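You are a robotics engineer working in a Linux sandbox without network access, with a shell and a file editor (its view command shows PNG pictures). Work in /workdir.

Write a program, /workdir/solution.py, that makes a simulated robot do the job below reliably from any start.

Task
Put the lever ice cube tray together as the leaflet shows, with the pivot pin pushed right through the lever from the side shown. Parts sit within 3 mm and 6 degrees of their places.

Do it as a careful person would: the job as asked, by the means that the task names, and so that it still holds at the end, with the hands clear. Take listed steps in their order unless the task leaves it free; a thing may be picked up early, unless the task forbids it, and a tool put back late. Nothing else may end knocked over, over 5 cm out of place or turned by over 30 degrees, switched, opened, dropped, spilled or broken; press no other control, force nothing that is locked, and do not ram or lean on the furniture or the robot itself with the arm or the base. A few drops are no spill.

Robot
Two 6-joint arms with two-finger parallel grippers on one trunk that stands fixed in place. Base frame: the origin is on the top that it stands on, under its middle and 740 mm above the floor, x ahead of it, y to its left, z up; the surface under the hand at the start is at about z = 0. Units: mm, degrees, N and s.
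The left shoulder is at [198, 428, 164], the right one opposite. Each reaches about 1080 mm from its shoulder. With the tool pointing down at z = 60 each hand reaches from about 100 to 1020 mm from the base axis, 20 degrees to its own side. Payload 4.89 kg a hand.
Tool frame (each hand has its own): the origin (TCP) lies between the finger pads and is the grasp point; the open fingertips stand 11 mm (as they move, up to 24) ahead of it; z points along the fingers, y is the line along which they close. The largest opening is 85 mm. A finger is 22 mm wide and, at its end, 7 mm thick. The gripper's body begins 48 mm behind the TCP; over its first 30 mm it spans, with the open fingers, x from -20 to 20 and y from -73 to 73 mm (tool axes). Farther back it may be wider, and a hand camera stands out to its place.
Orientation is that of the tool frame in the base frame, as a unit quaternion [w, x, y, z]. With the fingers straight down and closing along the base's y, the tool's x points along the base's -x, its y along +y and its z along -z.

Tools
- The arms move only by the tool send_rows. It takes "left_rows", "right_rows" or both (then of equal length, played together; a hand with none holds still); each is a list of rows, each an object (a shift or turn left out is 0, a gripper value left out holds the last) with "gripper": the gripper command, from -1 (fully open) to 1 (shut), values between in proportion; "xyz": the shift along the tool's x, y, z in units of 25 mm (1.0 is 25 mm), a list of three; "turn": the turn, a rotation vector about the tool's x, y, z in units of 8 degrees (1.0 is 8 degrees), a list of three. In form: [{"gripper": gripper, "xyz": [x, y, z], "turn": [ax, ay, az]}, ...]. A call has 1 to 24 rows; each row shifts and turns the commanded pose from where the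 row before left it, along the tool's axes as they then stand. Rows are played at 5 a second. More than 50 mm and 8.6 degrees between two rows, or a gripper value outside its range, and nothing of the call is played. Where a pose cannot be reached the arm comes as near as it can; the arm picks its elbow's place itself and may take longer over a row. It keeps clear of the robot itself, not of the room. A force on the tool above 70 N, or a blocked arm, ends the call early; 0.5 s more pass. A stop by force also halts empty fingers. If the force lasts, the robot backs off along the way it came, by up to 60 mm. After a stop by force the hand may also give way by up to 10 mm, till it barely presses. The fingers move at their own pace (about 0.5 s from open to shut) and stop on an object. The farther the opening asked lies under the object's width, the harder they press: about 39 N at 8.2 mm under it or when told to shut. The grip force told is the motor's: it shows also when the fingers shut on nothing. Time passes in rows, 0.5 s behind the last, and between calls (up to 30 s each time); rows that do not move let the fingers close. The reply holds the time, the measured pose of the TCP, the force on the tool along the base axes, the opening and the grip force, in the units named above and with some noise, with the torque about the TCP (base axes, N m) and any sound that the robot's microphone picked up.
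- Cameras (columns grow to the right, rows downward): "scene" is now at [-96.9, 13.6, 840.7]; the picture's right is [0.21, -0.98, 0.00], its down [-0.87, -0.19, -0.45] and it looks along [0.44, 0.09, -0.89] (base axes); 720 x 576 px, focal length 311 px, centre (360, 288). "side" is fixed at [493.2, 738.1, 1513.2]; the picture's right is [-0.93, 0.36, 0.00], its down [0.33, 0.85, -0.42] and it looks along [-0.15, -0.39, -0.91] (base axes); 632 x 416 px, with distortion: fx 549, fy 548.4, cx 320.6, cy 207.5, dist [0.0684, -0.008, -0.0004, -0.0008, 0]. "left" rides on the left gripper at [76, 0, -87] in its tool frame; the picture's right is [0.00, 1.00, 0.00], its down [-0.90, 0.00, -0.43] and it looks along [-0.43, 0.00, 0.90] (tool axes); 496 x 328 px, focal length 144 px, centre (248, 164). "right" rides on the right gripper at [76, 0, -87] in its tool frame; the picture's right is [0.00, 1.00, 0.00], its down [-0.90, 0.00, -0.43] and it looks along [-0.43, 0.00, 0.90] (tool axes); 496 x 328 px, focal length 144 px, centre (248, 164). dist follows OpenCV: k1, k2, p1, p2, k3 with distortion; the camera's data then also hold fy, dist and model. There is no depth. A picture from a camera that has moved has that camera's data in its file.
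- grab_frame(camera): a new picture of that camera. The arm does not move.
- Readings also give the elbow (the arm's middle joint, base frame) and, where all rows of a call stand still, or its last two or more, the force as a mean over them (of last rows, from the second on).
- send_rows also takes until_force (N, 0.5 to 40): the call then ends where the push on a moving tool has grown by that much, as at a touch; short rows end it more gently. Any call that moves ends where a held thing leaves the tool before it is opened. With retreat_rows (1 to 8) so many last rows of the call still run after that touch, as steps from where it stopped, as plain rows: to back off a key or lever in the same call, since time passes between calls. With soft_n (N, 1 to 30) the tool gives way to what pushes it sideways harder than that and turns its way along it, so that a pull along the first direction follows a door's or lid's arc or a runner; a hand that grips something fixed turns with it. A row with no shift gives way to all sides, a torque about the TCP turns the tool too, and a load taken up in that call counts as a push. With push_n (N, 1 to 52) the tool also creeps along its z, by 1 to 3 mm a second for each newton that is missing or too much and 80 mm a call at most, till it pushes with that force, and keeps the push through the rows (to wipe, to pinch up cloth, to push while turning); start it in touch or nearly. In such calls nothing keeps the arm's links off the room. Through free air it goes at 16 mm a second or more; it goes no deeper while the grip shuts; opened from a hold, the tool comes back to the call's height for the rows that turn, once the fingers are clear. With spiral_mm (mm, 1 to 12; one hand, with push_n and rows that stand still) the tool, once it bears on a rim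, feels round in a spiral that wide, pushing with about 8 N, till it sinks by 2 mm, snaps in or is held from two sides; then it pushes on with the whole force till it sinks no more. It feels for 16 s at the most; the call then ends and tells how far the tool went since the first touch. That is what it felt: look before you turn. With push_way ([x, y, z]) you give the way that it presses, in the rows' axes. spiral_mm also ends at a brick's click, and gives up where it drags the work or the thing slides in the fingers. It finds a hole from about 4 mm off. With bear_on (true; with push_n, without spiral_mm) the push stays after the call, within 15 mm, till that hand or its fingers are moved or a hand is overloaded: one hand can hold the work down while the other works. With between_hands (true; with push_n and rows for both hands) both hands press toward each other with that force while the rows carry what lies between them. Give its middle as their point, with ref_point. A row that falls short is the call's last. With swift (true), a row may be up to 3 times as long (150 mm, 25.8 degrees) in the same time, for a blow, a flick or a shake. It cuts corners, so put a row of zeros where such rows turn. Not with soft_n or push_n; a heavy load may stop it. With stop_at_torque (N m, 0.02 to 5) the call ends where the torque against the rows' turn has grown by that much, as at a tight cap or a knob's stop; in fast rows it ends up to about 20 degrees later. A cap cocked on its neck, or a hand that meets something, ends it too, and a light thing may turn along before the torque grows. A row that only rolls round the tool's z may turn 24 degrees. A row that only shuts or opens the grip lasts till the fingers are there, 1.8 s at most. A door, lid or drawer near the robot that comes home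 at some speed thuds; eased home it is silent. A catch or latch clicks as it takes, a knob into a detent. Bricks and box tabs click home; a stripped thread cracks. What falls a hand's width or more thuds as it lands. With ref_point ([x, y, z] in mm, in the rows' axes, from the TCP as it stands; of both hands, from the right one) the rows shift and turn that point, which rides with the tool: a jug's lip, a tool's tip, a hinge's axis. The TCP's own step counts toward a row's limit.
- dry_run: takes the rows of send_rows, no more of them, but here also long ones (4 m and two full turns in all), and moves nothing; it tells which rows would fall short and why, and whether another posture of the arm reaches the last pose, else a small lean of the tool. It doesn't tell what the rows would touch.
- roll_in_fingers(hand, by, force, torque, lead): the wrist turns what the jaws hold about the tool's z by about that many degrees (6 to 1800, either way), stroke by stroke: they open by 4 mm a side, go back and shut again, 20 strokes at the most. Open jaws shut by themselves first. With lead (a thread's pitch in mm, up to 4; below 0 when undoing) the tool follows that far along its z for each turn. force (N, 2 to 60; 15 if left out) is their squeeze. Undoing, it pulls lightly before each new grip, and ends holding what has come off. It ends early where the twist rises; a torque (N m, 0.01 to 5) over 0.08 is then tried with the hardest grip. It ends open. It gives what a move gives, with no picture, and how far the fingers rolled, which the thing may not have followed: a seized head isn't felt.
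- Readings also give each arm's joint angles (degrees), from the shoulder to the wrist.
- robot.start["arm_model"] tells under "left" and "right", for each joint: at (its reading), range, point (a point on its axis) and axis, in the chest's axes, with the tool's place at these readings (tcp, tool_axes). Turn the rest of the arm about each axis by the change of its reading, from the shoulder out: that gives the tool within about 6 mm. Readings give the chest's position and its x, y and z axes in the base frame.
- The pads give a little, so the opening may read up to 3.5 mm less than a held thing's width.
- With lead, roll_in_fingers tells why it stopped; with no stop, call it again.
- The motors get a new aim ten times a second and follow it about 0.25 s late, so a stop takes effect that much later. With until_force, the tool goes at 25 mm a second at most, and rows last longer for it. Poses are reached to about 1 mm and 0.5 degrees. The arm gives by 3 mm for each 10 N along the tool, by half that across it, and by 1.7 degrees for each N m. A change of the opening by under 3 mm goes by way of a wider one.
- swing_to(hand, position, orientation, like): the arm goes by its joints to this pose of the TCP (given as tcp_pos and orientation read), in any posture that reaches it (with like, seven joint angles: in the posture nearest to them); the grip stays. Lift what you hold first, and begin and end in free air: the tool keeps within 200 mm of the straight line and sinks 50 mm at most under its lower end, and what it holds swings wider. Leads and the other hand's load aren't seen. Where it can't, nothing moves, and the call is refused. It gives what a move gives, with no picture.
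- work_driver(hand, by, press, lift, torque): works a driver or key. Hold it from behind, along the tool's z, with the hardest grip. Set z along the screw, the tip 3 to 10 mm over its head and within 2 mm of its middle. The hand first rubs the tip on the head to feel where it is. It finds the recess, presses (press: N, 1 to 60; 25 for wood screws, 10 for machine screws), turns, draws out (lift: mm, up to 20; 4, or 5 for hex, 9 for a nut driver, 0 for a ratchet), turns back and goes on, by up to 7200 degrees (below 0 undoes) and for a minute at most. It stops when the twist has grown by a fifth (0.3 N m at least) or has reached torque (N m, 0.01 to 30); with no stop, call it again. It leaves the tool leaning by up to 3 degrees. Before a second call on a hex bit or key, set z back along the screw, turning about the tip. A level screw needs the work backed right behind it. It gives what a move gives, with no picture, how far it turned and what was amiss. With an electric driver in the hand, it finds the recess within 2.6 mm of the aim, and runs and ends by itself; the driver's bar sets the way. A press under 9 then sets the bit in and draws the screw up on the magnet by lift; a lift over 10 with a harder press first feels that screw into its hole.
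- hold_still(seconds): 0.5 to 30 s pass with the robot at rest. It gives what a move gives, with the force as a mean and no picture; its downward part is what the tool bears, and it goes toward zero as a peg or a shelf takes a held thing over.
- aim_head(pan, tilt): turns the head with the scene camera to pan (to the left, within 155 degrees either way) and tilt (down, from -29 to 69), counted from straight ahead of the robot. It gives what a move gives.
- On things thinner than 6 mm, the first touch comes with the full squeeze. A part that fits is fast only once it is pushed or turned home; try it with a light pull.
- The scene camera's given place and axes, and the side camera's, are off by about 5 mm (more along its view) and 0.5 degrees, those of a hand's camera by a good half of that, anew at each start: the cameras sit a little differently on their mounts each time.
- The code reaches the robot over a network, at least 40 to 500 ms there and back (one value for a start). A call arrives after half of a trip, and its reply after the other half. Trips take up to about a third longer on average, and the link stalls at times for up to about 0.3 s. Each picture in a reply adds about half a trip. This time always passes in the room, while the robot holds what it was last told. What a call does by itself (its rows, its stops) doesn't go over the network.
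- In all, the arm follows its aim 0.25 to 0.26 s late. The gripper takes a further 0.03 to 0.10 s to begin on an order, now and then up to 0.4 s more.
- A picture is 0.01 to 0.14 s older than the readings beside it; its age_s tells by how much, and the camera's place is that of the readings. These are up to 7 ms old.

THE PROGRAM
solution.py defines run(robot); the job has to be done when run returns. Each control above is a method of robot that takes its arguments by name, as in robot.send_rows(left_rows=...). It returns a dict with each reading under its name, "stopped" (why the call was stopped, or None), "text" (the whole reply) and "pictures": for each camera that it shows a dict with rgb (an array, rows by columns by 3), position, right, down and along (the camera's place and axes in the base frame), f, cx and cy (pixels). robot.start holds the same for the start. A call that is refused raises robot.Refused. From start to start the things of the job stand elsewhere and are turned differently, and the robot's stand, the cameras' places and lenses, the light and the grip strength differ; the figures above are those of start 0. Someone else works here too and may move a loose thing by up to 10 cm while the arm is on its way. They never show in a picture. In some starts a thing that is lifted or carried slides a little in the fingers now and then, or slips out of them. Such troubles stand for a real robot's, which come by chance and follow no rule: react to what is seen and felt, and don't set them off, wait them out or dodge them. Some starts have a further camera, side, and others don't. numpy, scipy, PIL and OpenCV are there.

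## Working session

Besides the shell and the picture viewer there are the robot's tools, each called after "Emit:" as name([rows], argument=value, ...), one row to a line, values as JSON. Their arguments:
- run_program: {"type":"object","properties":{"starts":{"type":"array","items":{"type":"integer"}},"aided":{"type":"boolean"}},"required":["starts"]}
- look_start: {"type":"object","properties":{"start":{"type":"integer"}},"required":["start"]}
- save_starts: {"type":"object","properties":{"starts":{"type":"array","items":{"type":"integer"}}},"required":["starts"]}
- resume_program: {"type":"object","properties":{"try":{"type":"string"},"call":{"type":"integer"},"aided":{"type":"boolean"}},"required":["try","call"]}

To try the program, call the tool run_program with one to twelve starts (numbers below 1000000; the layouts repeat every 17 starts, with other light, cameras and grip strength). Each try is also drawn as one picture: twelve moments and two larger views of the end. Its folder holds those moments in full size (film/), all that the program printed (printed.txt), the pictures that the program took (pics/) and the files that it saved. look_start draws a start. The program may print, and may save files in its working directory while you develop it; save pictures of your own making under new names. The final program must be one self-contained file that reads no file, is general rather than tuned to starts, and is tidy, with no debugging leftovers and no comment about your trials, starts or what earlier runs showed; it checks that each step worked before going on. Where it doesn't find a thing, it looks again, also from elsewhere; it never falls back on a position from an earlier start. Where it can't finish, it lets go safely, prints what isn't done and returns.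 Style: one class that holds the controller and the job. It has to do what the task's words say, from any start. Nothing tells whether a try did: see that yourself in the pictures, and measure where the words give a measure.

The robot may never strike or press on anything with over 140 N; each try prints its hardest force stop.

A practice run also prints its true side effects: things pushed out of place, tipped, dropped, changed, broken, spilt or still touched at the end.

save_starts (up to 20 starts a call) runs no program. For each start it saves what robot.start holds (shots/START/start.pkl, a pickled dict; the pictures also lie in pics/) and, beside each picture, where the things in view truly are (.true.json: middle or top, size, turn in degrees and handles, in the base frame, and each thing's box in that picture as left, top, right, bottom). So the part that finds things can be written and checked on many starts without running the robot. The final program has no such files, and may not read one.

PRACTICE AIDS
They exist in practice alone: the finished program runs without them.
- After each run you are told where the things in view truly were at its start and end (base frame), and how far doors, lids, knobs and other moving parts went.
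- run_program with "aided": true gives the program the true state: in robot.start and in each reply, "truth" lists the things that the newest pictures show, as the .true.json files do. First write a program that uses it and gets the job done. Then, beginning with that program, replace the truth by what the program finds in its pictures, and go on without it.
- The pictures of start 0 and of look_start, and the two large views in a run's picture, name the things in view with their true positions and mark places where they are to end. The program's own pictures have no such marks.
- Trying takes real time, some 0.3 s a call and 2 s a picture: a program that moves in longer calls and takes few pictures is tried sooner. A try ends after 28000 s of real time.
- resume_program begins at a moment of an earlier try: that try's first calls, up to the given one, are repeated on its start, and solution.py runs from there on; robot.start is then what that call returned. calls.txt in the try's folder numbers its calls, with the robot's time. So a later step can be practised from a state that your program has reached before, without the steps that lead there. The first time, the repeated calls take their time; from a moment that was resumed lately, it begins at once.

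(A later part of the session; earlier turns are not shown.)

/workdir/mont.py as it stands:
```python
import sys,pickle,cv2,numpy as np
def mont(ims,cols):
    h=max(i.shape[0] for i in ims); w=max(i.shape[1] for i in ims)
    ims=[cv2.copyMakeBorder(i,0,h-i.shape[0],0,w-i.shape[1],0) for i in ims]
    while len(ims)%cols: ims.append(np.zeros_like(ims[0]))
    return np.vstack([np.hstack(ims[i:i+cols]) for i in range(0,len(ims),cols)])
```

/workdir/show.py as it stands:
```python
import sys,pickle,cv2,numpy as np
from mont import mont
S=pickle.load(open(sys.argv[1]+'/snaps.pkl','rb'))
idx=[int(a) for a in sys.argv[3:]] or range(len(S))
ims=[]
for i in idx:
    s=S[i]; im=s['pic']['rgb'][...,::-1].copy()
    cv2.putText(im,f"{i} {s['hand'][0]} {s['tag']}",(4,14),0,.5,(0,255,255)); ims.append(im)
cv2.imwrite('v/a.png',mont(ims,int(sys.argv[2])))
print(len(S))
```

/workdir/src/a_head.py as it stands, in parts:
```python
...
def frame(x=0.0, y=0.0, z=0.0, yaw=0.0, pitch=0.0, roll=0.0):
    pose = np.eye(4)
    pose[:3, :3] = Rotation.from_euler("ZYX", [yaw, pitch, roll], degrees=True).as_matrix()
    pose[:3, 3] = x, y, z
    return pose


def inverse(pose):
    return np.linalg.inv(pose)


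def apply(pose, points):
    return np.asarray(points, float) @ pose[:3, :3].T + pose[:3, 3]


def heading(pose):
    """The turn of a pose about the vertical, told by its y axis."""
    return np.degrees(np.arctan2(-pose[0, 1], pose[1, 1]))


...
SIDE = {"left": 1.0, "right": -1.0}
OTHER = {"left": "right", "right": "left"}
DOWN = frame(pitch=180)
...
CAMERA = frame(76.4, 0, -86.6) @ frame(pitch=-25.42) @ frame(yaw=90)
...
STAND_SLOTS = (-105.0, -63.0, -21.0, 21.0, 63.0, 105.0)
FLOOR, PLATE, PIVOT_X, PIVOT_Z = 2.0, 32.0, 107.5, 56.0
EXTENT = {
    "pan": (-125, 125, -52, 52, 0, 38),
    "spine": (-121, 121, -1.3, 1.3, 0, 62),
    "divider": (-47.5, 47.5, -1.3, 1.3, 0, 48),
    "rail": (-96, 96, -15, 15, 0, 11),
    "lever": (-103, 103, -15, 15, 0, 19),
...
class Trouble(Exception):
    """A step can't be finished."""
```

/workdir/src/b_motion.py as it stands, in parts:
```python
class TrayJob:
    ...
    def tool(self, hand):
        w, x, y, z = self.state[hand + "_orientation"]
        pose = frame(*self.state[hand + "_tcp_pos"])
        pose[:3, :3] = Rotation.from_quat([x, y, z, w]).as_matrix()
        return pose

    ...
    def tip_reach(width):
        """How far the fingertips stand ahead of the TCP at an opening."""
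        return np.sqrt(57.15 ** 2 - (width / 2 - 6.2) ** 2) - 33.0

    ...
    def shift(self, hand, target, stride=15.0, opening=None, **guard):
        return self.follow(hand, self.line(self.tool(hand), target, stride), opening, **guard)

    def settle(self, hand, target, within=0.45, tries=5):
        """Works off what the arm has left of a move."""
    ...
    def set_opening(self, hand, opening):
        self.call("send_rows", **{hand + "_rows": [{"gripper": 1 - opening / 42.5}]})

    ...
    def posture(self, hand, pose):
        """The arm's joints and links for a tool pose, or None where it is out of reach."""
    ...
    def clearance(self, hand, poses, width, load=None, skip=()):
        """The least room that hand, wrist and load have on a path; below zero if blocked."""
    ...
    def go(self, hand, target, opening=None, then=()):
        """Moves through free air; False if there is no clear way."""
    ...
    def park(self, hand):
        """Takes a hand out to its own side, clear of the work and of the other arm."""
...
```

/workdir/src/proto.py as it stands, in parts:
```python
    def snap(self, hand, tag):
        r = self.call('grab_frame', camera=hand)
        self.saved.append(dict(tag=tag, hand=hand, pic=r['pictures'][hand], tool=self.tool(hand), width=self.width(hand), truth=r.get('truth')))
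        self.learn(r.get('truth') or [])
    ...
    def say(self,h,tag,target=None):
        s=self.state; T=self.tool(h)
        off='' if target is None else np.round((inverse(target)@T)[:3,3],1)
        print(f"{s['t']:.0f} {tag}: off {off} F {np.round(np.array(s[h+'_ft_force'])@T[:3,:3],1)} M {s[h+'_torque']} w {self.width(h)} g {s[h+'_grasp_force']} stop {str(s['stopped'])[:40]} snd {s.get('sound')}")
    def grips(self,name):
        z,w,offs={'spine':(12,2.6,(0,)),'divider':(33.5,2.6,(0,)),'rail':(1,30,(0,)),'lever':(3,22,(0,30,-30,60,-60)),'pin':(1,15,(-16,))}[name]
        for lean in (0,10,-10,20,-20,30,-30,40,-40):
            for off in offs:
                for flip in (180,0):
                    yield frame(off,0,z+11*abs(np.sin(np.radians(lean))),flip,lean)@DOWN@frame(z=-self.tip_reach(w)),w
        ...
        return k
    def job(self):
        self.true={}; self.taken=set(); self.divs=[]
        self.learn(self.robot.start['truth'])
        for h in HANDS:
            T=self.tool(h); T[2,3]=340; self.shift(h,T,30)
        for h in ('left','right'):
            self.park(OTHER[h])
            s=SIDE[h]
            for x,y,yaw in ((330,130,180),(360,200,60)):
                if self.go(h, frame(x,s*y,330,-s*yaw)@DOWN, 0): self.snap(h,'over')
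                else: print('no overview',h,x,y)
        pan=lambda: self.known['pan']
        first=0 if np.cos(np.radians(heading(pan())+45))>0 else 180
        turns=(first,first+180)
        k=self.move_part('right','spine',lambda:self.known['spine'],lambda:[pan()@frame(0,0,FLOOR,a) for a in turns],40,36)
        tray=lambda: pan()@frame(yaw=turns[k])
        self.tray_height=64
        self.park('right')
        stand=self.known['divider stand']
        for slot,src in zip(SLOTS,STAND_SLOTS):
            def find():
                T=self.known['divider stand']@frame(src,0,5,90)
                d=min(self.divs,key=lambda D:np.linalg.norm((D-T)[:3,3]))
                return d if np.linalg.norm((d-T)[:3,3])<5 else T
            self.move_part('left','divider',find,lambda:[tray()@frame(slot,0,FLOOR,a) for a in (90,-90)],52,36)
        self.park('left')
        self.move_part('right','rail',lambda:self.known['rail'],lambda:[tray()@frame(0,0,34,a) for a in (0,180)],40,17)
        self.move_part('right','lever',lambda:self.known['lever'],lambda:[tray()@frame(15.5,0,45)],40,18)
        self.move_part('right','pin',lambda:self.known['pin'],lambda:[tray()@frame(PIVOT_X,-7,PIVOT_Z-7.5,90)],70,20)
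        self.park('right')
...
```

```bash
cd /workdir; cut -c1-170 runs/011_start21/printed.txt | head -75
```

```text
50 spine down: off [-0.5 -0.1  0.3] F [0.4 0.4 1.2] M [0.01, 0.0, 0.01] w 30.9 g 0.0 stop None snd None
51 spine grip: off [ 0.3 -0.5  0.2] F [-0.2 -0.2  0. ] M [0.03, -0.01, -0.02] w 2.4 g 31.5 stop None snd None
53 spine lifted: off  F [-0.1 -0.1  1.6] M [-0.01, 0.01, 0.07] w 2.4 g 31.3 stop None snd None
56 spine carried: off  F [ 0.6 -1.3  1.2] M [0.01, 0.02, 0.01] w 2.4 g 31.7 stop None snd None
66 spine in: off [ 0.1 -0.4 -1.6] F [ 0.4  0.3 -2.2] M [-0.05, -0.03, 0.01] w 2.4 g 31.6 stop stopped in row 15 (right hand): the forc snd None
67 spine rest: off [ 0.1 -0.4 -1.6] F [ 0.9  0.4 -0. ] M [0.0, -0.01, -0.05] w 2.4 g 31.8 stop None snd None
68 spine open: off [ 0.1 -0.4 -1.5] F [ 0.2  0.7 -0.2] M [-0.02, 0.01, 0.01] w 12.5 g 0.1 stop None snd None
   pan [242. -33.] 107
88 divider down: off [ 0.1  0.3 -0.3] F [-0.4 -0.   0.5] M [0.01, -0.02, 0.01] w 30.7 g 0.0 stop None snd None
89 divider grip: off [ 0.2  0.4 -0.3] F [-0.2 -0.4 -0.3] M [0.04, -0.04, 0.03] w 2.3 g 31.9 stop None snd None
91 divider lifted: off  F [0.9 0.2 0.4] M [0.02, -0.01, -0.01] w 2.3 g 31.3 stop None snd None
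102 divider carried: off  F [-0.1 -0.4 -0.5] M [-0.01, 0.02, 0.01] w 2.7 g 30.8 stop None snd None
112 divider in: off [-0.  -0.4 -5.4] F [-0.  -0.2 -0.6] M [-0.05, 0.03, 0.01] w 2.5 g 31.6 stop stopped in row 15 (left hand): the force snd None
112 divider rest: off [ 0.4 -0.9 -5.3] F [0.7 0.  0.3] M [-0.04, 0.05, 0.02] w 2.5 g 31.3 stop None snd None
114 divider open: off [ 0.4 -0.9 -5.2] F [ 0.5 -0.2 -1.1] M [-0.05, 0.02, 0.0] w 13.0 g 0.0 stop None snd None
   pan [242. -33.] 107
139 divider down: off [-0.6  0.2  0.2] F [-0.9 -0.6 -0.5] M [-0.01, 0.01, 0.0] w 30.9 g 0.1 stop None snd None
140 divider grip: off [-0.5  0.   0.2] F [ 0.6 -0.3 -0.5] M [0.02, 0.01, -0.02] w 2.5 g 31.0 stop None snd None
142 divider lifted: off  F [-0.5 -0.6  0.2] M [0.01, -0.01, 0.01] w 2.5 g 31.5 stop None snd None
152 divider carried: off  F [0.4 0.  0.9] M [-0.02, 0.0, 0.0] w 2.4 g 31.7 stop None snd None
162 divider in: off [-0.2  0.3 -2. ] F [ 0.5 -0.2 -0.7] M [0.03, -0.01, -0.02] w 2.4 g 31.2 stop stopped in row 15 (left hand): the force snd None
164 divider rest: off [-0.2  0.2 -2. ] F [-0.2  0.6 -0.8] M [0.02, -0.06, 0.02] w 2.4 g 31.3 stop None snd None
165 divider open: off [-0.2  0.2 -2.1] F [ 0.2 -0.1 -1.2] M [-0.01, -0.03, 0.06] w 12.9 g 0.0 stop None snd None
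   pan [242. -33.] 107
190 divider down: off [ 0.4 -0.1  0.1] F [-0.1 -0.6  0.9] M [0.04, 0.0, 0.0] w 30.9 g 0.0 stop None snd None
191 divider grip: off [-0.2 -0.1  0.1] F [-0.4 -0.2  0.6] M [-0.04, 0.0, 0.01] w 3.0 g 31.6 stop None snd None
193 divider lifted: off  F [-0.4 -0.2  0.5] M [-0.03, -0.01, 0.0] w 2.4 g 31.6 stop None snd None
203 divider carried: off  F [ 0.2 -0.6  0.7] M [0.02, 0.04, 0.02] w 2.5 g 31.5 stop None snd None
213 divider in: off [ 0.   0.5 -2.1] F [-0.2  0.2 -0.4] M [-0.01, 0.04, 0.0] w 2.5 g 31.5 stop stopped in row 15 (left hand): the force snd None
214 divider rest: off [ 0.   0.5 -2.1] F [-0.4 -0.4 -0.1] M [0.0, 0.07, 0.0] w 2.5 g 31.0 stop None snd None
215 divider open: off [ 0.   0.5 -2.1] F [-0.7 -0.  -0.7] M [0.01, -0.02, 0.02] w 12.7 g 0.1 stop None snd None
   pan [242. -33.] 107
240 divider down: off [-0.2  0.5 -0.1] F [-0.1 -1.2  1.1] M [0.0, 0.01, -0.02] w 30.8 g 0.2 stop None snd None
241 divider grip: off [-0.1  0.5 -0.2] F [-0.9  0.3 -1.2] M [0.02, 0.05, -0.01] w 2.3 g 30.7 stop None snd None
244 divider lifted: off  F [ 0.  -0.4 -0.3] M [0.03, 0.0, 0.02] w 2.3 g 30.8 stop None snd None
254 divider carried: off  F [ 0.2 -0.6  0.4] M [-0.04, 0.04, 0.03] w 2.4 g 31.6 stop None snd None
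261 divider in: off [ 0.1  0.3 -2. ] F [ 0.2  0.5 -0.2] M [0.01, 0.03, -0.02] w 2.4 g 30.6 stop stopped in row 15 (left hand): the force snd None
262 divider rest: off [-0.   0.2 -2. ] F [-0.3 -0.3 -0.3] M [0.01, 0.02, -0.01] w 2.4 g 31.6 stop None snd None
263 divider open: off [-0.   0.2 -2. ] F [-0.2  0.3 -0. ] M [-0.01, 0.0, -0.03] w 12.8 g 0.3 stop None snd None
   pan [242. -33.] 107
283 divider down: off [-0.  -0.1  0. ] F [-0.1  0.3 -0.3] M [-0.01, -0.01, -0.02] w 30.8 g 0.0 stop None snd None
284 divider grip: off [-0.1  0.   0. ] F [-0.1  0.9 -0.1] M [0.03, -0.03, -0.04] w 2.7 g 30.9 stop None snd None
286 divider lifted: off  F [-0.1 -0.  -0. ] M [0.01, 0.02, 0.0] w 2.7 g 31.2 stop None snd None
290 divider carried: off  F [-0.1  0.3  0.4] M [-0.02, 0.0, -0.01] w 2.7 g 31.6 stop None snd None
300 divider in: off [ 0.3  0.4 -2.1] F [-0.2 -0.4 -0. ] M [-0.01, -0.01, 0.02] w 2.7 g 31.6 stop stopped in row 15 (left hand): the force snd None
301 divider rest: off [ 0.2  0.4 -2.1] F [-0.   0.1  0.2] M [-0.01, 0.03, 0.0] w 2.7 g 30.9 stop None snd None
302 divider open: off [ 0.3  0.4 -2.1] F [ 0.6 -0.7  0.1] M [-0.02, 0.02, 0.0] w 12.5 g 0.0 stop None snd None
   pan [242. -33.] 107
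313 divider down: off [ 0.   0.1 -0.3] F [0.1 0.3 0.1] M [-0.04, 0.01, 0.02] w 30.8 g 0.0 stop None snd None
314 divider grip: off [ 0.   0.1 -0.5] F [0.6 0.  0.2] M [-0.02, -0.01, 0.02] w 2.5 g 31.0 stop None snd None
316 divider lifted: off  F [-0.4 -0.   1.2] M [-0.01, 0.02, 0.01] w 2.5 g 31.7 stop None snd None
320 divider carried: off  F [0.5 0.8 0.4] M [0.0, 0.02, 0.0] w 2.5 g 31.2 stop None snd None
330 divider in: off [-0.1 -0.5 -2.4] F [ 0.3  0.7 -0.7] M [0.0, -0.07, -0.04] w 2.5 g 31.5 stop stopped in row 15 (left hand): the force snd None
331 divider rest: off [-0.1 -0.5 -2.4] F [-0.1  0.8  0.2] M [0.03, -0.05, -0.01] w 2.5 g 31.6 stop None snd None
332 divider open: off [ 0.3 -0.  -2.4] F [-0.1  0.4 -0.5] M [-0.05, 0.02, 0.02] w 12.8 g 0.0 stop None snd None
   pan [244. -38.] 107
360 rail down: off [ 0.1 -0.4  0.4] F [ 0.5  0.4 -0.5] M [0.0, 0.02, 0.01] w 58.2 g 0.0 stop None snd None
361 rail grip: off [-0.2  0.1 -0.8] F [ 1.1 -0.5 -0.2] M [-0.02, -0.05, 0.01] w 29.9 g 36.9 stop None snd None
363 rail lifted: off  F [0.1 0.3 1.4] M [0.0, 0.0, -0.04] w 29.9 g 36.3 stop None snd None
367 rail carried: off  F [0.4 0.7 1.3] M [0.0, -0.02, 0.01] w 29.9 g 37.1 stop None snd None
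376 rail in: off [-0.3  0.9  1.9] F [0.  0.3 0.3] M [0.01, -0.01, 0.04] w 29.9 g 37.1 stop None snd None
377 rail rest: off [-0.2  0.8  1.7] F [ 0.8 -0.1  1.1] M [0.01, -0.01, -0.01] w 29.9 g 36.4 stop None snd None
378 rail open: off [-0.2  0.8  1.7] F [-0.3 -0.3 -0.5] M [-0.01, 0.01, 0.0] w 40.0 g 0.1 stop None snd None
   pan [244. -38.] 107
396 lever down: off [-0.3  0.5  0.9] F [ 0.3 -0.5  1.8] M [-0.02, 0.01, 0.01] w 49.9 g 0.1 stop None snd None
397 lever grip: off [-0.2  0.3  0.9] F [0.2 0.6 0.1] M [-0.08, -0.01, 0.0] w 22.0 g 36.8 stop None snd None
399 lever lifted: off  F [0.8 0.3 1.1] M [-0.01, -0.01, -0.02] w 22.0 g 36.1 stop None snd None
403 lever carried: off  F [-0.1 -0.1  2.4] M [-0.01, -0.02, -0.01] w 22.0 g 37.2 stop None snd None
411 lever in: off [ 0.3 -0.1  2. ] F [-0.3 -0.1  2. ] M [0.03, -0.01, -0.02] w 22.0 g 37.5 stop None snd None
412 lever rest: off [ 0.3 -0.1  1.8] F [0.  0.2 1.5] M [-0.03, 0.0, -0.04] w 22.0 g 36.9 stop None snd None
413 lever open: off [ 0.3 -0.1  1.8] F [-0.2 -0.1  0.5] M [-0.01, 0.02, 0.05] w 31.8 g 0.1 stop None snd None
   pan [244. -38.] 107
425 pin down: off [ 0.2  0.2 -0.3] F [-0.   0.4  0.6] M [-0.01, -0.03, 0.0] w 42.9 g 0.1 stop None snd None
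426 pin grip: off [ 0.2  0.2 -0.2] F [ 0.   0.1 -0.2] M [0.01, 0.04, -0.02] w 14.7 g 36.6 stop None snd None
429 pin lifted: off  F [-0.8 -0.5  0.7] M [-0.03, -0.03, 0.03] w 14.7 g 36.3 stop None snd None
```

View /workdir/runs/011_start21/film.png

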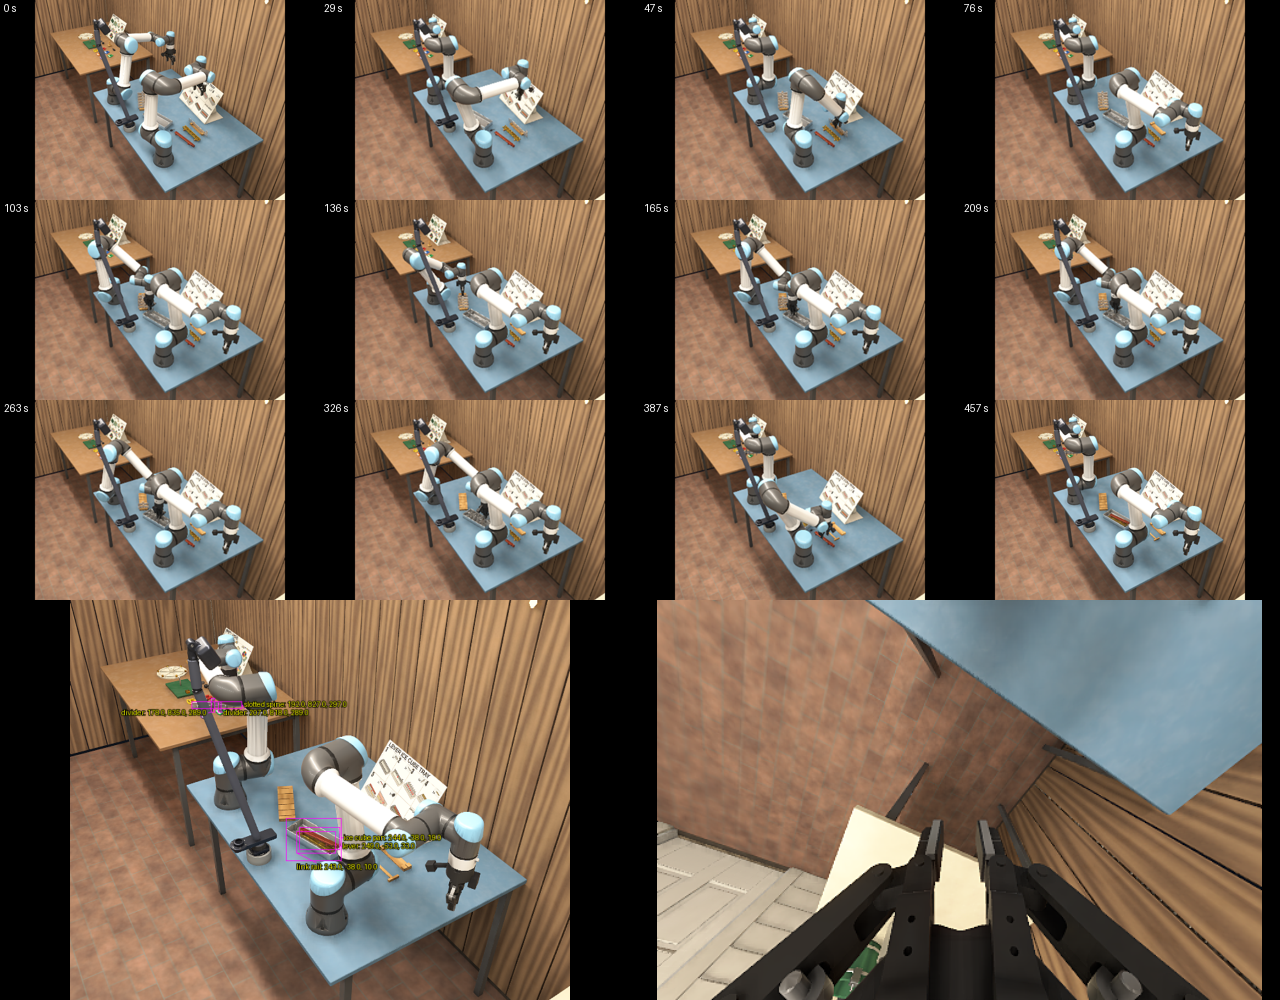

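```bash
cd /workdir && python - <<'E'
import pickle
S=pickle.load(open('runs/011_start21/snaps.pkl','rb'))
print([(i,s['tag']) for i,s in enumerate(S)])
E
python show.py runs/011_start21 4 4 5 6 7 8 9 10 11 14 15 16 17 46 49 50 51 52 53 54 56
```

```text
[(0, 'over'), (1, 'over'), (2, 'over'), (3, 'over'), (4, 'spine hover'), (5, 'spine grip'), (6, 'spine lifted'), (7, 'spine over'), (8, 'spine near'), (9, 'spine in'), (10, 'spine done'), (11, 'divider hover'), (12, 'divider grip'), (13, 'divider lifted'), (14, 'divider over'), (15, 'divider near'), (16, 'divider in'), (17, 'divider done'), (18, 'divider hover'), (19, 'divider grip'), (20, 'divider lifted'), (21, 'divider over'), (22, 'divider near'), (23, 'divider in'), (24, 'divider done'), (25, 'divider hover'), (26, 'divider grip'), (27, 'divider lifted'), (28, 'divider over'), (29, 'divider near'), (30, 'divider in'), (31, 'divider done'), (32, 'divider hover'), (33, 'divider grip'), (34, 'divider lifted'), (35, 'divider over'), (36, 'divider near'), (37, 'divider in'), (38, 'divider done'), (39, 'divider hover'), (40, 'divider grip'), (41, 'divider lifted'), (42, 'divider over'), (43, 'divider near'), (44, 'divider in'), (45, 'divider done'), (46, 'divider hover'), (47, 'divider grip'), (48, 'divider lifted'), (49, 'divider over'), (50, 'divider near'), (51, 'divider in'), (52, 'divider done'), (53, 'rail hover'), (54, 'rail grip'), (55, 'rail lifted'), (56, 'rail over'), (57, 'rail near'), (58, 'rail in'), (59, 'rail done'), (60, 'lever hover'), (61, 'lever grip'), (62, 'lever lifted'), (63, 'lever over'), (64, 'lever near'), (65, 'lever in'), (66, 'lever done'), (67, 'pin hover'), (68, 'pin grip'), (69, 'pin lifted'), (70, 'pin over'), (71, 'pin high'), (72, 'pin level'), (73, 'pin in'), (74, 'pin done')]
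75
```

View /workdir/v/a.png

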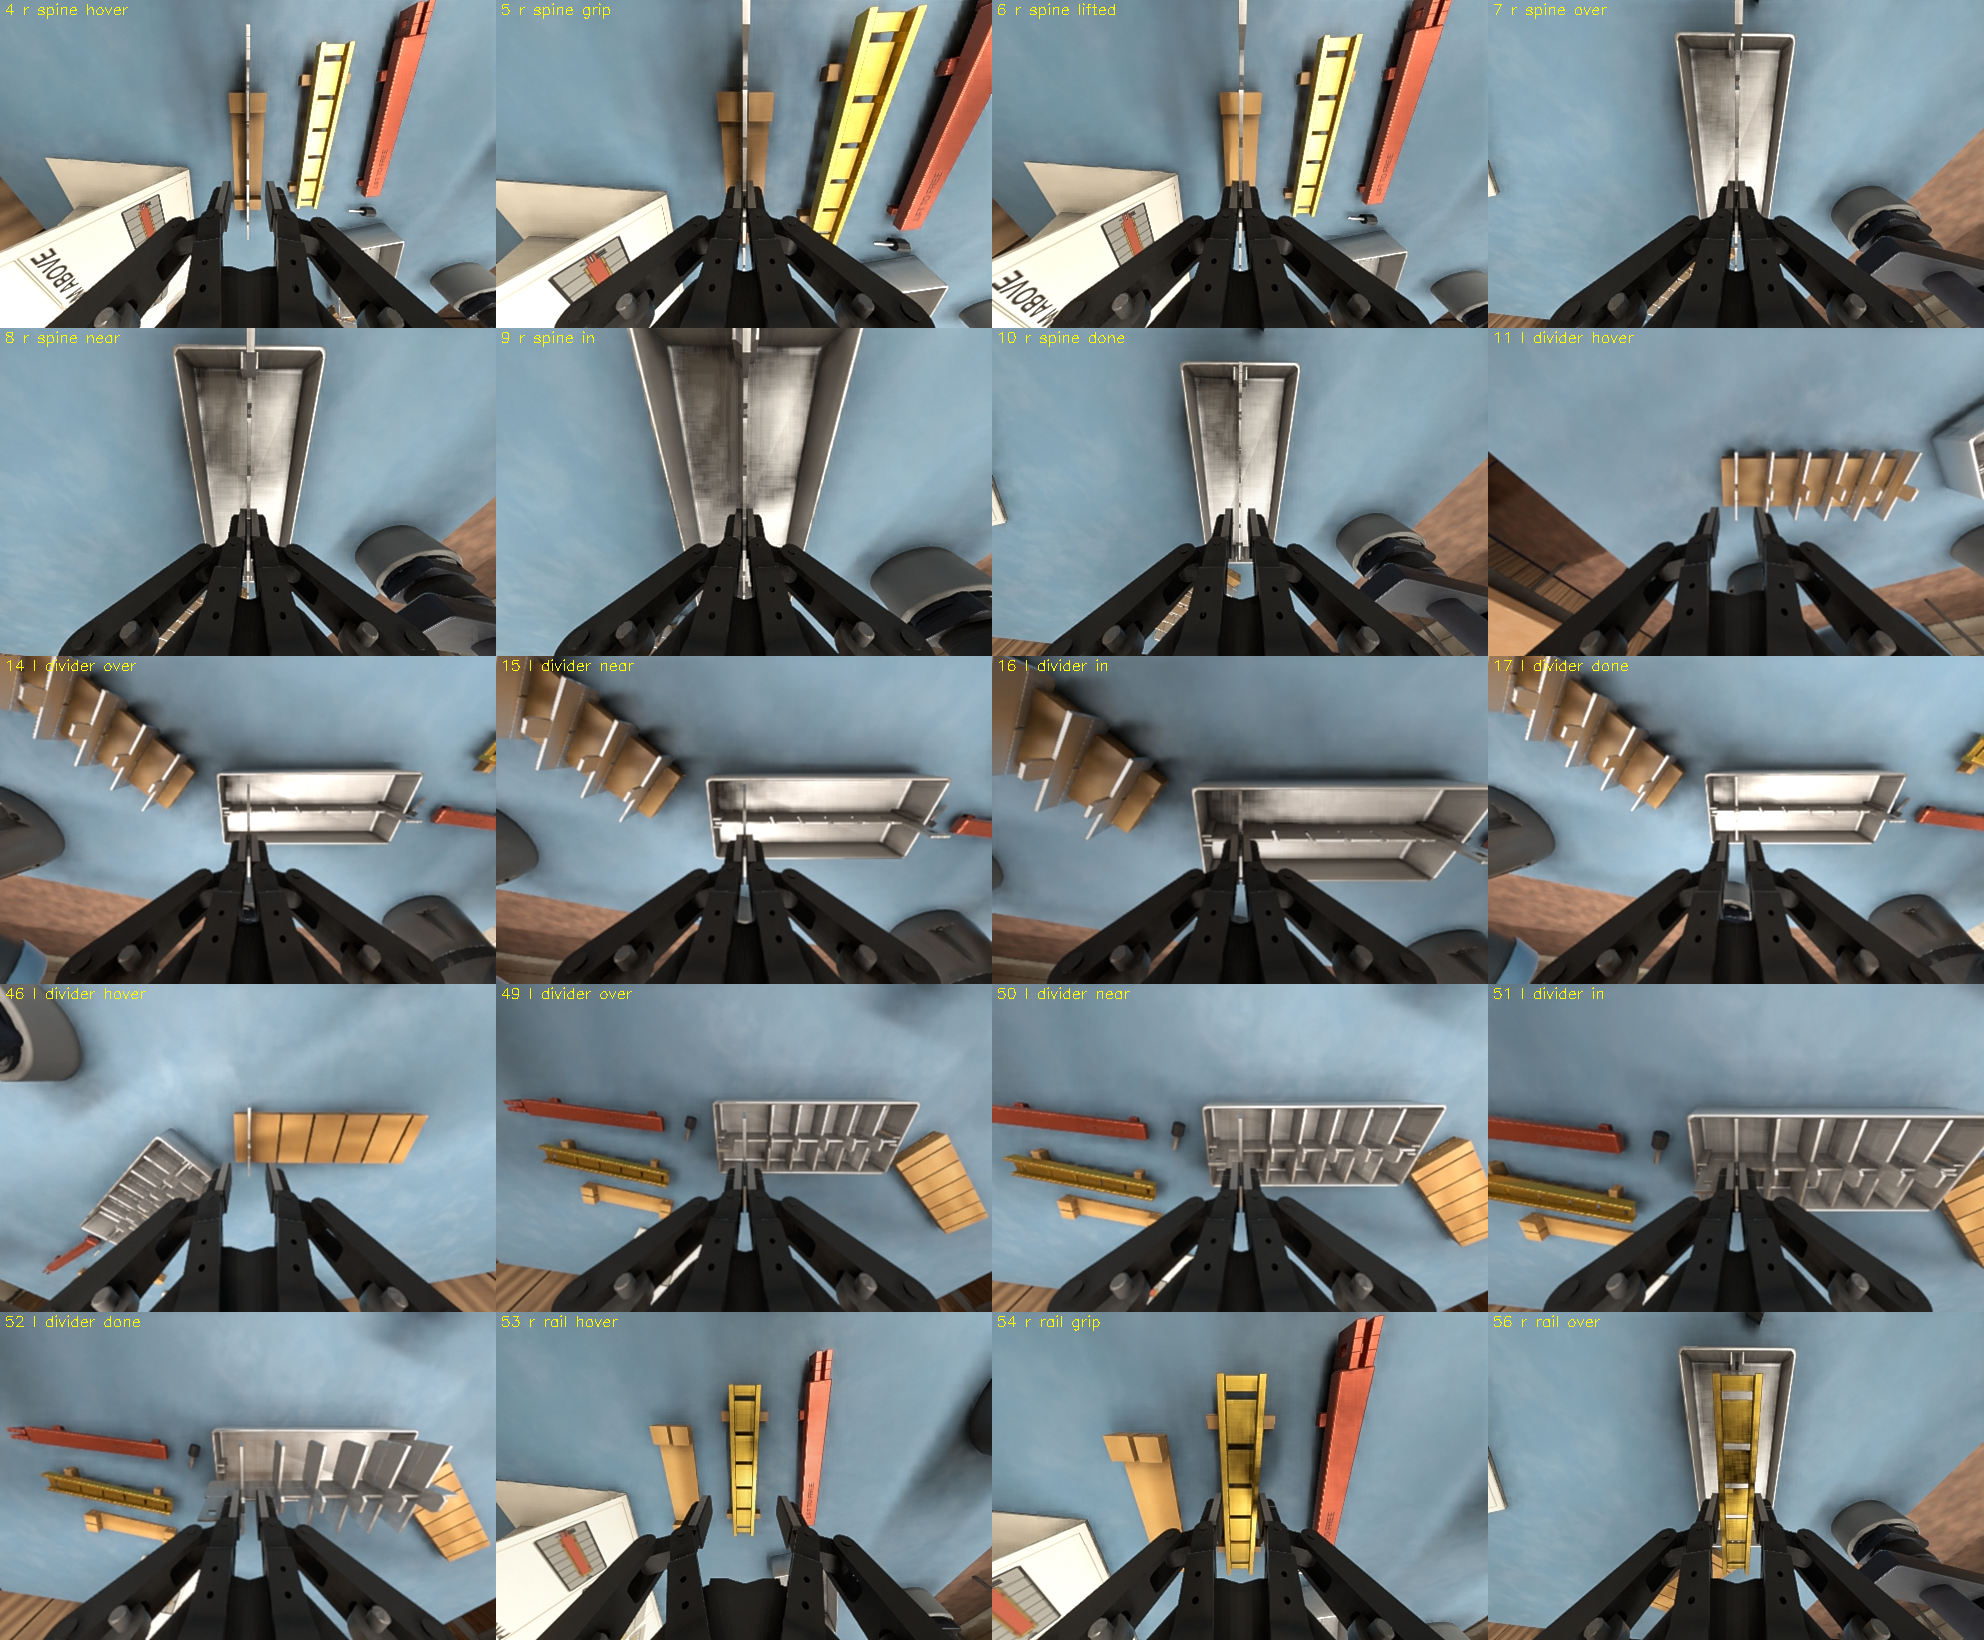

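```bash
cd /workdir && python - <<'E'
import pickle
S=pickle.load(open('runs/011_start21/snaps.pkl','rb'))
for i in (5,9,10,12,16,17,23,24,45,51,59,66):
    print(i,S[i]['tag'],S[i]['tool'][:3,3].round(1))
    for t in S[i]['truth']:
        if abs(t['centre'][0]-242)<45 and abs(t['centre'][1]+33)<100 or i in(5,): print('    ',t['name'],t['centre'],t['yaw'],t['tilt'],t['foot_top_z'])
E
```

```text
5 spine grip [ 467.5 -288.3   40.7]
     ice cube pan [241.0, -33.0, 19.0] 107.0 0 [0.0, 38.0]
     slotted spine [467.0, -288.0, 36.0] -90.0 0 [5.0, 67.0]
     divider [312.0, 356.0, 29.0] -116.0 0 [5.0, 53.0]
     divider [293.0, 319.0, 29.0] -116.0 0 [5.0, 53.0]
     divider [275.0, 281.0, 29.0] -116.0 0 [5.0, 53.0]
     divider [256.0, 243.0, 29.0] -116.0 0 [5.0, 53.0]
     divider [237.0, 205.0, 29.0] -116.0 0 [5.0, 53.0]
     divider [219.0, 168.0, 29.0] -116.0 0 [5.0, 53.0]
     link rail [384.0, -313.0, 18.0] -88.0 0 [12.0, 23.0]
     lever [303.0, -335.0, 10.0] -81.0 0 [0.0, 19.0]
     pivot pin [286.0, -198.0, 7.0] -95.0 90 [0.0, 15.0]
     spine stand [467.0, -288.0, 8.0] -90.0 0 [0.0, 16.0]
     rail rest [384.0, -313.0, 6.0] -88.0 0 [0.0, 12.0]
     leaflet [662.0, -72.0, 133.0] -95.0 0 [0.0, 265.0]
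9 spine in [241.4 -33.   39.5]
     ice cube pan [242.0, -33.0, 19.0] 107.0 0 [0.0, 38.0]
     slotted spine [241.0, -32.0, 35.0] -73.0 0 [4.0, 66.0]
10 spine done [241.3 -33.2 109.3]
     ice cube pan [242.0, -33.0, 19.0] 107.0 0 [0.0, 38.0]
     slotted spine [241.0, -32.0, 35.0] -73.0 0 [4.0, 66.0]
12 divider grip [312.  355.6  62.7]
     ice cube pan [242.0, -33.0, 19.0] 107.0 0 [0.0, 38.0]
     slotted spine [241.0, -32.0, 35.0] -73.0 0 [4.0, 66.0]
16 divider in [217.3  49.3  64.7]
     ice cube pan [242.0, -33.0, 19.0] 107.0 0 [0.0, 38.0]
     slotted spine [242.0, -32.0, 35.0] -73.0 0 [4.0, 66.0]
     divider [217.0, 49.0, 28.0] -73.0 0 [4.0, 52.0]
17 divider done [217.   49.2 135.2]
     ice cube pan [242.0, -33.0, 19.0] 107.0 0 [0.0, 38.0]
     slotted spine [242.0, -32.0, 35.0] -73.0 0 [4.0, 66.0]
     divider [217.0, 49.0, 28.0] -73.0 0 [4.0, 52.0]
23 divider in [227.   15.5  61.4]
     ice cube pan [242.0, -33.0, 19.0] 107.0 0 [0.0, 38.0]
     slotted spine [242.0, -33.0, 35.0] -73.0 0 [4.0, 66.0]
     divider [217.0, 48.0, 28.0] -73.0 3 [4.0, 52.0]
     divider [227.0, 16.0, 28.0] -73.0 0 [4.0, 52.0]
24 divider done [227.1  16.  130.7]
     ice cube pan [242.0, -33.0, 19.0] 107.0 0 [0.0, 38.0]
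     slotted spine [242.0, -33.0, 35.0] -73.0 0 [4.0, 66.0]
     divider [217.0, 48.0, 28.0] -73.0 3 [4.0, 52.0]
     divider [227.0, 15.0, 28.0] -73.0 0 [4.0, 52.0]
45 divider done [256.2 -81.3 131.1]
     ice cube pan [242.0, -33.0, 19.0] 107.0 0 [0.0, 38.0]
     slotted spine [242.0, -33.0, 35.0] -73.0 0 [4.0, 66.0]
     divider [218.0, 49.0, 28.0] -73.0 0 [4.0, 52.0]
     divider [228.0, 16.0, 28.0] -73.0 2 [4.0, 52.0]
     divider [237.0, -16.0, 28.0] -73.0 2 [4.0, 52.0]
     divider [247.0, -49.0, 28.0] -73.0 0 [4.0, 52.0]
     divider [257.0, -81.0, 28.0] -73.0 0 [4.0, 52.0]
51 divider in [ 267.1 -114.7   61.8]
     ice cube pan [242.0, -33.0, 19.0] 107.0 0 [0.0, 38.0]
     slotted spine [242.0, -34.0, 35.0] -73.0 0 [4.0, 66.0]
     divider [218.0, 48.0, 28.0] -73.0 2 [4.0, 52.0]
     divider [228.0, 16.0, 28.0] -73.0 0 [4.0, 52.0]
     divider [238.0, -17.0, 28.0] -73.0 0 [4.0, 52.0]
     divider [247.0, -50.0, 28.0] -73.0 1 [4.0, 52.0]
     divider [257.0, -83.0, 28.0] -73.0 3 [4.0, 52.0]
     divider [267.0, -115.0, 28.0] -73.0 0 [4.0, 52.0]
59 rail done [243.3 -37.5 125.4]
     ice cube pan [244.0, -38.0, 19.0] 107.0 0 [0.0, 38.0]
     link rail [243.0, -38.0, 10.0] -73.0 0 [4.0, 15.0]
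66 lever done [248.7 -53.1 139.6]
     ice cube pan [244.0, -38.0, 19.0] 107.0 0 [0.0, 38.0]
     link rail [243.0, -38.0, 10.0] -73.0 0 [4.0, 15.0]
     lever [249.0, -54.0, 33.0] -73.0 6 [14.0, 53.0]
```

```bash
cd /workdir && sed -i 's/= 2.0, 32.0, 107.5, 56.0/= 4.0, 32.0, 107.5, 58.0/' src/a_head.py && python - <<'E'
s=open('src/proto.py').read()
a=s.index("    def grips(self,name):"); b=s.index("    def job(self):")
s=s[:a]+'''    def inhand(self,hand,tag,truth):
        L=self.load[hand]
        if not L or not truth: return
        n={'spine':'slotted spine','rail':'link rail','pin':'pivot pin'}.get(L.name,L.name)
        E=self.tool(hand)@L.grip
        c=apply(E,[(EXTENT[L.name][0]+EXTENT[L.name][1])/2,0,EXTENT[L.name][5]/2])
        C=[t for t in truth if t['name']==n]
        if not C: print('      inhand',tag,'not in truth'); return
        t=min(C,key=lambda t:np.linalg.norm(t['centre']-c))
        print('      inhand',tag,np.round((t['centre']-c)@E[:3,:3],1),'tilt',t['tilt'],t['foot_top_z'])
    def grips(self,name):
        z,w,offs={'spine':(12,2.6,(0,)),'divider':(20,2.6,(-21,)),'rail':(1,30,(0,)),'lever':(3,22,(0,30,-30,60,-60)),'pin':(1,15,(-16,))}[name]
        for lean in (0,10,-10,20,-20,30,-30,40,-40):
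            for off in offs:
                for flip in (180,0):
                    o=off if name!='divider' or flip==180 else -off
                    yield abs(lean)*15+abs(off), frame(o,0,z+11*abs(np.sin(np.radians(lean))),flip,lean)@DOWN@frame(z=-self.tip_reach(w)),w
    def move_part(self,hand,name,find,seats,lift,enter):
        up=lambda d,T: frame(z=d)@T
        opts=[]
        now=self.posture(hand,self.tool(hand))
        for cost,G,w in self.grips(name):
            a=self.posture(hand,find()@G)
            if not a or not self.posture(hand,up(lift,find()@G)): continue
            for k,S in enumerate(seats()):
                b=self.posture(hand,S@G)
                if b and self.posture(hand,up(enter+40,S@G)) and self.clearance(hand,[S@G],w+10,skip=('pan',name))>5:
                    opts.append((cost+abs(a.roll-b.roll)+.3*abs(a.roll-(now.roll if now else 0)),len(opts),G,w,k))
        for _,_,G,w,k in sorted(opts):
            opening=w+26
            P=find()@G
            if self.go(hand,up(min(55,lift+10),P),opening,then=[P,up(lift,P)]): break
        else: raise Trouble('no grip '+name)
        print(name,'grip',np.round(G[:3,3]),np.round(G[:3,0],2))
        self.snap(hand,name+' hover')
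        P=find()@G
        self.shift(hand,up(25,P))
        self.shift(hand,P,5,until_force=8); self.settle(hand,P)
        self.set_opening(hand,0); self.say(hand,name+' grip',P)
        self.taken.add(name); self.known.pop(name,None)
        self.load[hand]=SimpleNamespace(name=name,grip=inverse(G))
        stop=self.shift(hand,up(lift,P),10)
        self.inhand(hand,'lifted (no pic) '+str(stop),self.state.get('truth'))
        if not self.go(hand,up(enter+35,seats()[k]@G),then=[seats()[k]@G]):
            self.say(hand,'carry failed'); self.snap(hand,'failed'); self.inhand(hand,'failed',self.saved[-1]['truth']); print(self.state['text'])
            raise Trouble('no way '+name)
        self.snap(hand,name+' over'); self.inhand(hand,'over',self.saved[-1]['truth'])
        S=seats()[k]@G
        if name=='pin':
            A=seats()[k]@frame(-32)@G
            self.shift(hand,up(30,A)); self.shift(hand,A,8,until_force=6); self.settle(hand,A); self.snap(hand,'pin level')
            for d in (22,16,10,4,0,-2):
                stop=self.shift(hand,seats()[k]@frame(-d)@G,2,until_force=6); self.say(hand,f'pin {d}',S)
                if stop: break
        else:
            self.shift(hand,up(enter+4,S)); self.settle(hand,up(enter+4,S))
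            if name in('lever','rail'): self.snap(hand,name+' near')
            self.shift(hand,up(-3,S),4,until_force=8); self.say(hand,name+' in',S)
            for dx,dy in ((0,1),(0,-1),(1.5,0),(-1.5,0),(0,2),(0,-2)):
                if (self.tool(hand)-S)[2,3]<5: break
                self.snap(hand,name+' stuck')
                self.shift(hand,up(enter+3,S@frame(dx,dy))); self.settle(hand,up(enter+3,S@frame(dx,dy)))
                self.shift(hand,up(-3,S@frame(dx,dy)),4,until_force=8); self.say(hand,name+f' retry {dx} {dy}',S)
        self.set_opening(hand,w+10); self.load[hand]=None
        self.shift(hand,up(70,self.tool(hand)),15); self.snap(hand,name+' done')
        n={'spine':'slotted spine','rail':'link rail','pin':'pivot pin'}.get(name,name)
        for t in self.saved[-1]['truth']:
            if t['name']==n:
                c=apply(inverse(seats()[k]),t['centre'])
                if np.linalg.norm(c[:2])<20 or name!='divider': print('   placed',np.round(c,1),t['yaw'],t['tilt'],t['foot_top_z'],'pan',np.round(self.known['pan'][:2,3]),round(heading(self.known['pan'])))
        return k
'''+s[b:]
s=s.replace("frame(0,0,34,a)","frame(0,0,36,a)").replace("frame(15.5,0,45)","frame(15.5,0,47)").replace("self.tray_height=64","self.tray_height=66")
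s=s.replace("52,36)","42,34)")
s=s.replace("""        for h in ('left','right'):
            self.park(OTHER[h])
            s=SIDE[h]
            for x,y,yaw in ((330,130,180),(360,200,60)):
                if self.go(h, frame(x,s*y,330,-s*yaw)@DOWN, 0): self.snap(h,'over')
                else: print('no overview',h,x,y)
""","""        for h in ('left','right'):
            self.park(OTHER[h])
            s=SIDE[h]
            for x,y,yaw in ((380,330,110),(330,130,160)):
                if self.go(h, frame(x,s*y,330,-s*yaw)@DOWN, 85): self.snap(h,'over')
                else: print('no overview',h,x,y)
            n=0
            for yaw in (0,180,90,270):
                T=self.known['pan']@frame(yaw=yaw)@frame(-60 if yaw%180==0 else 0,0,240 if n else 300)@DOWN@frame(*-CAMERA[:3,3])
                if self.go(h,T,85): self.snap(h,'cal'); n+=1
                if n==3: break
""")
open('src/proto.py','w').write(s)
E
cat src/a_head.py src/b_motion.py src/proto.py > solution.py; python -c "import solution"
```

```text
(no output)
```

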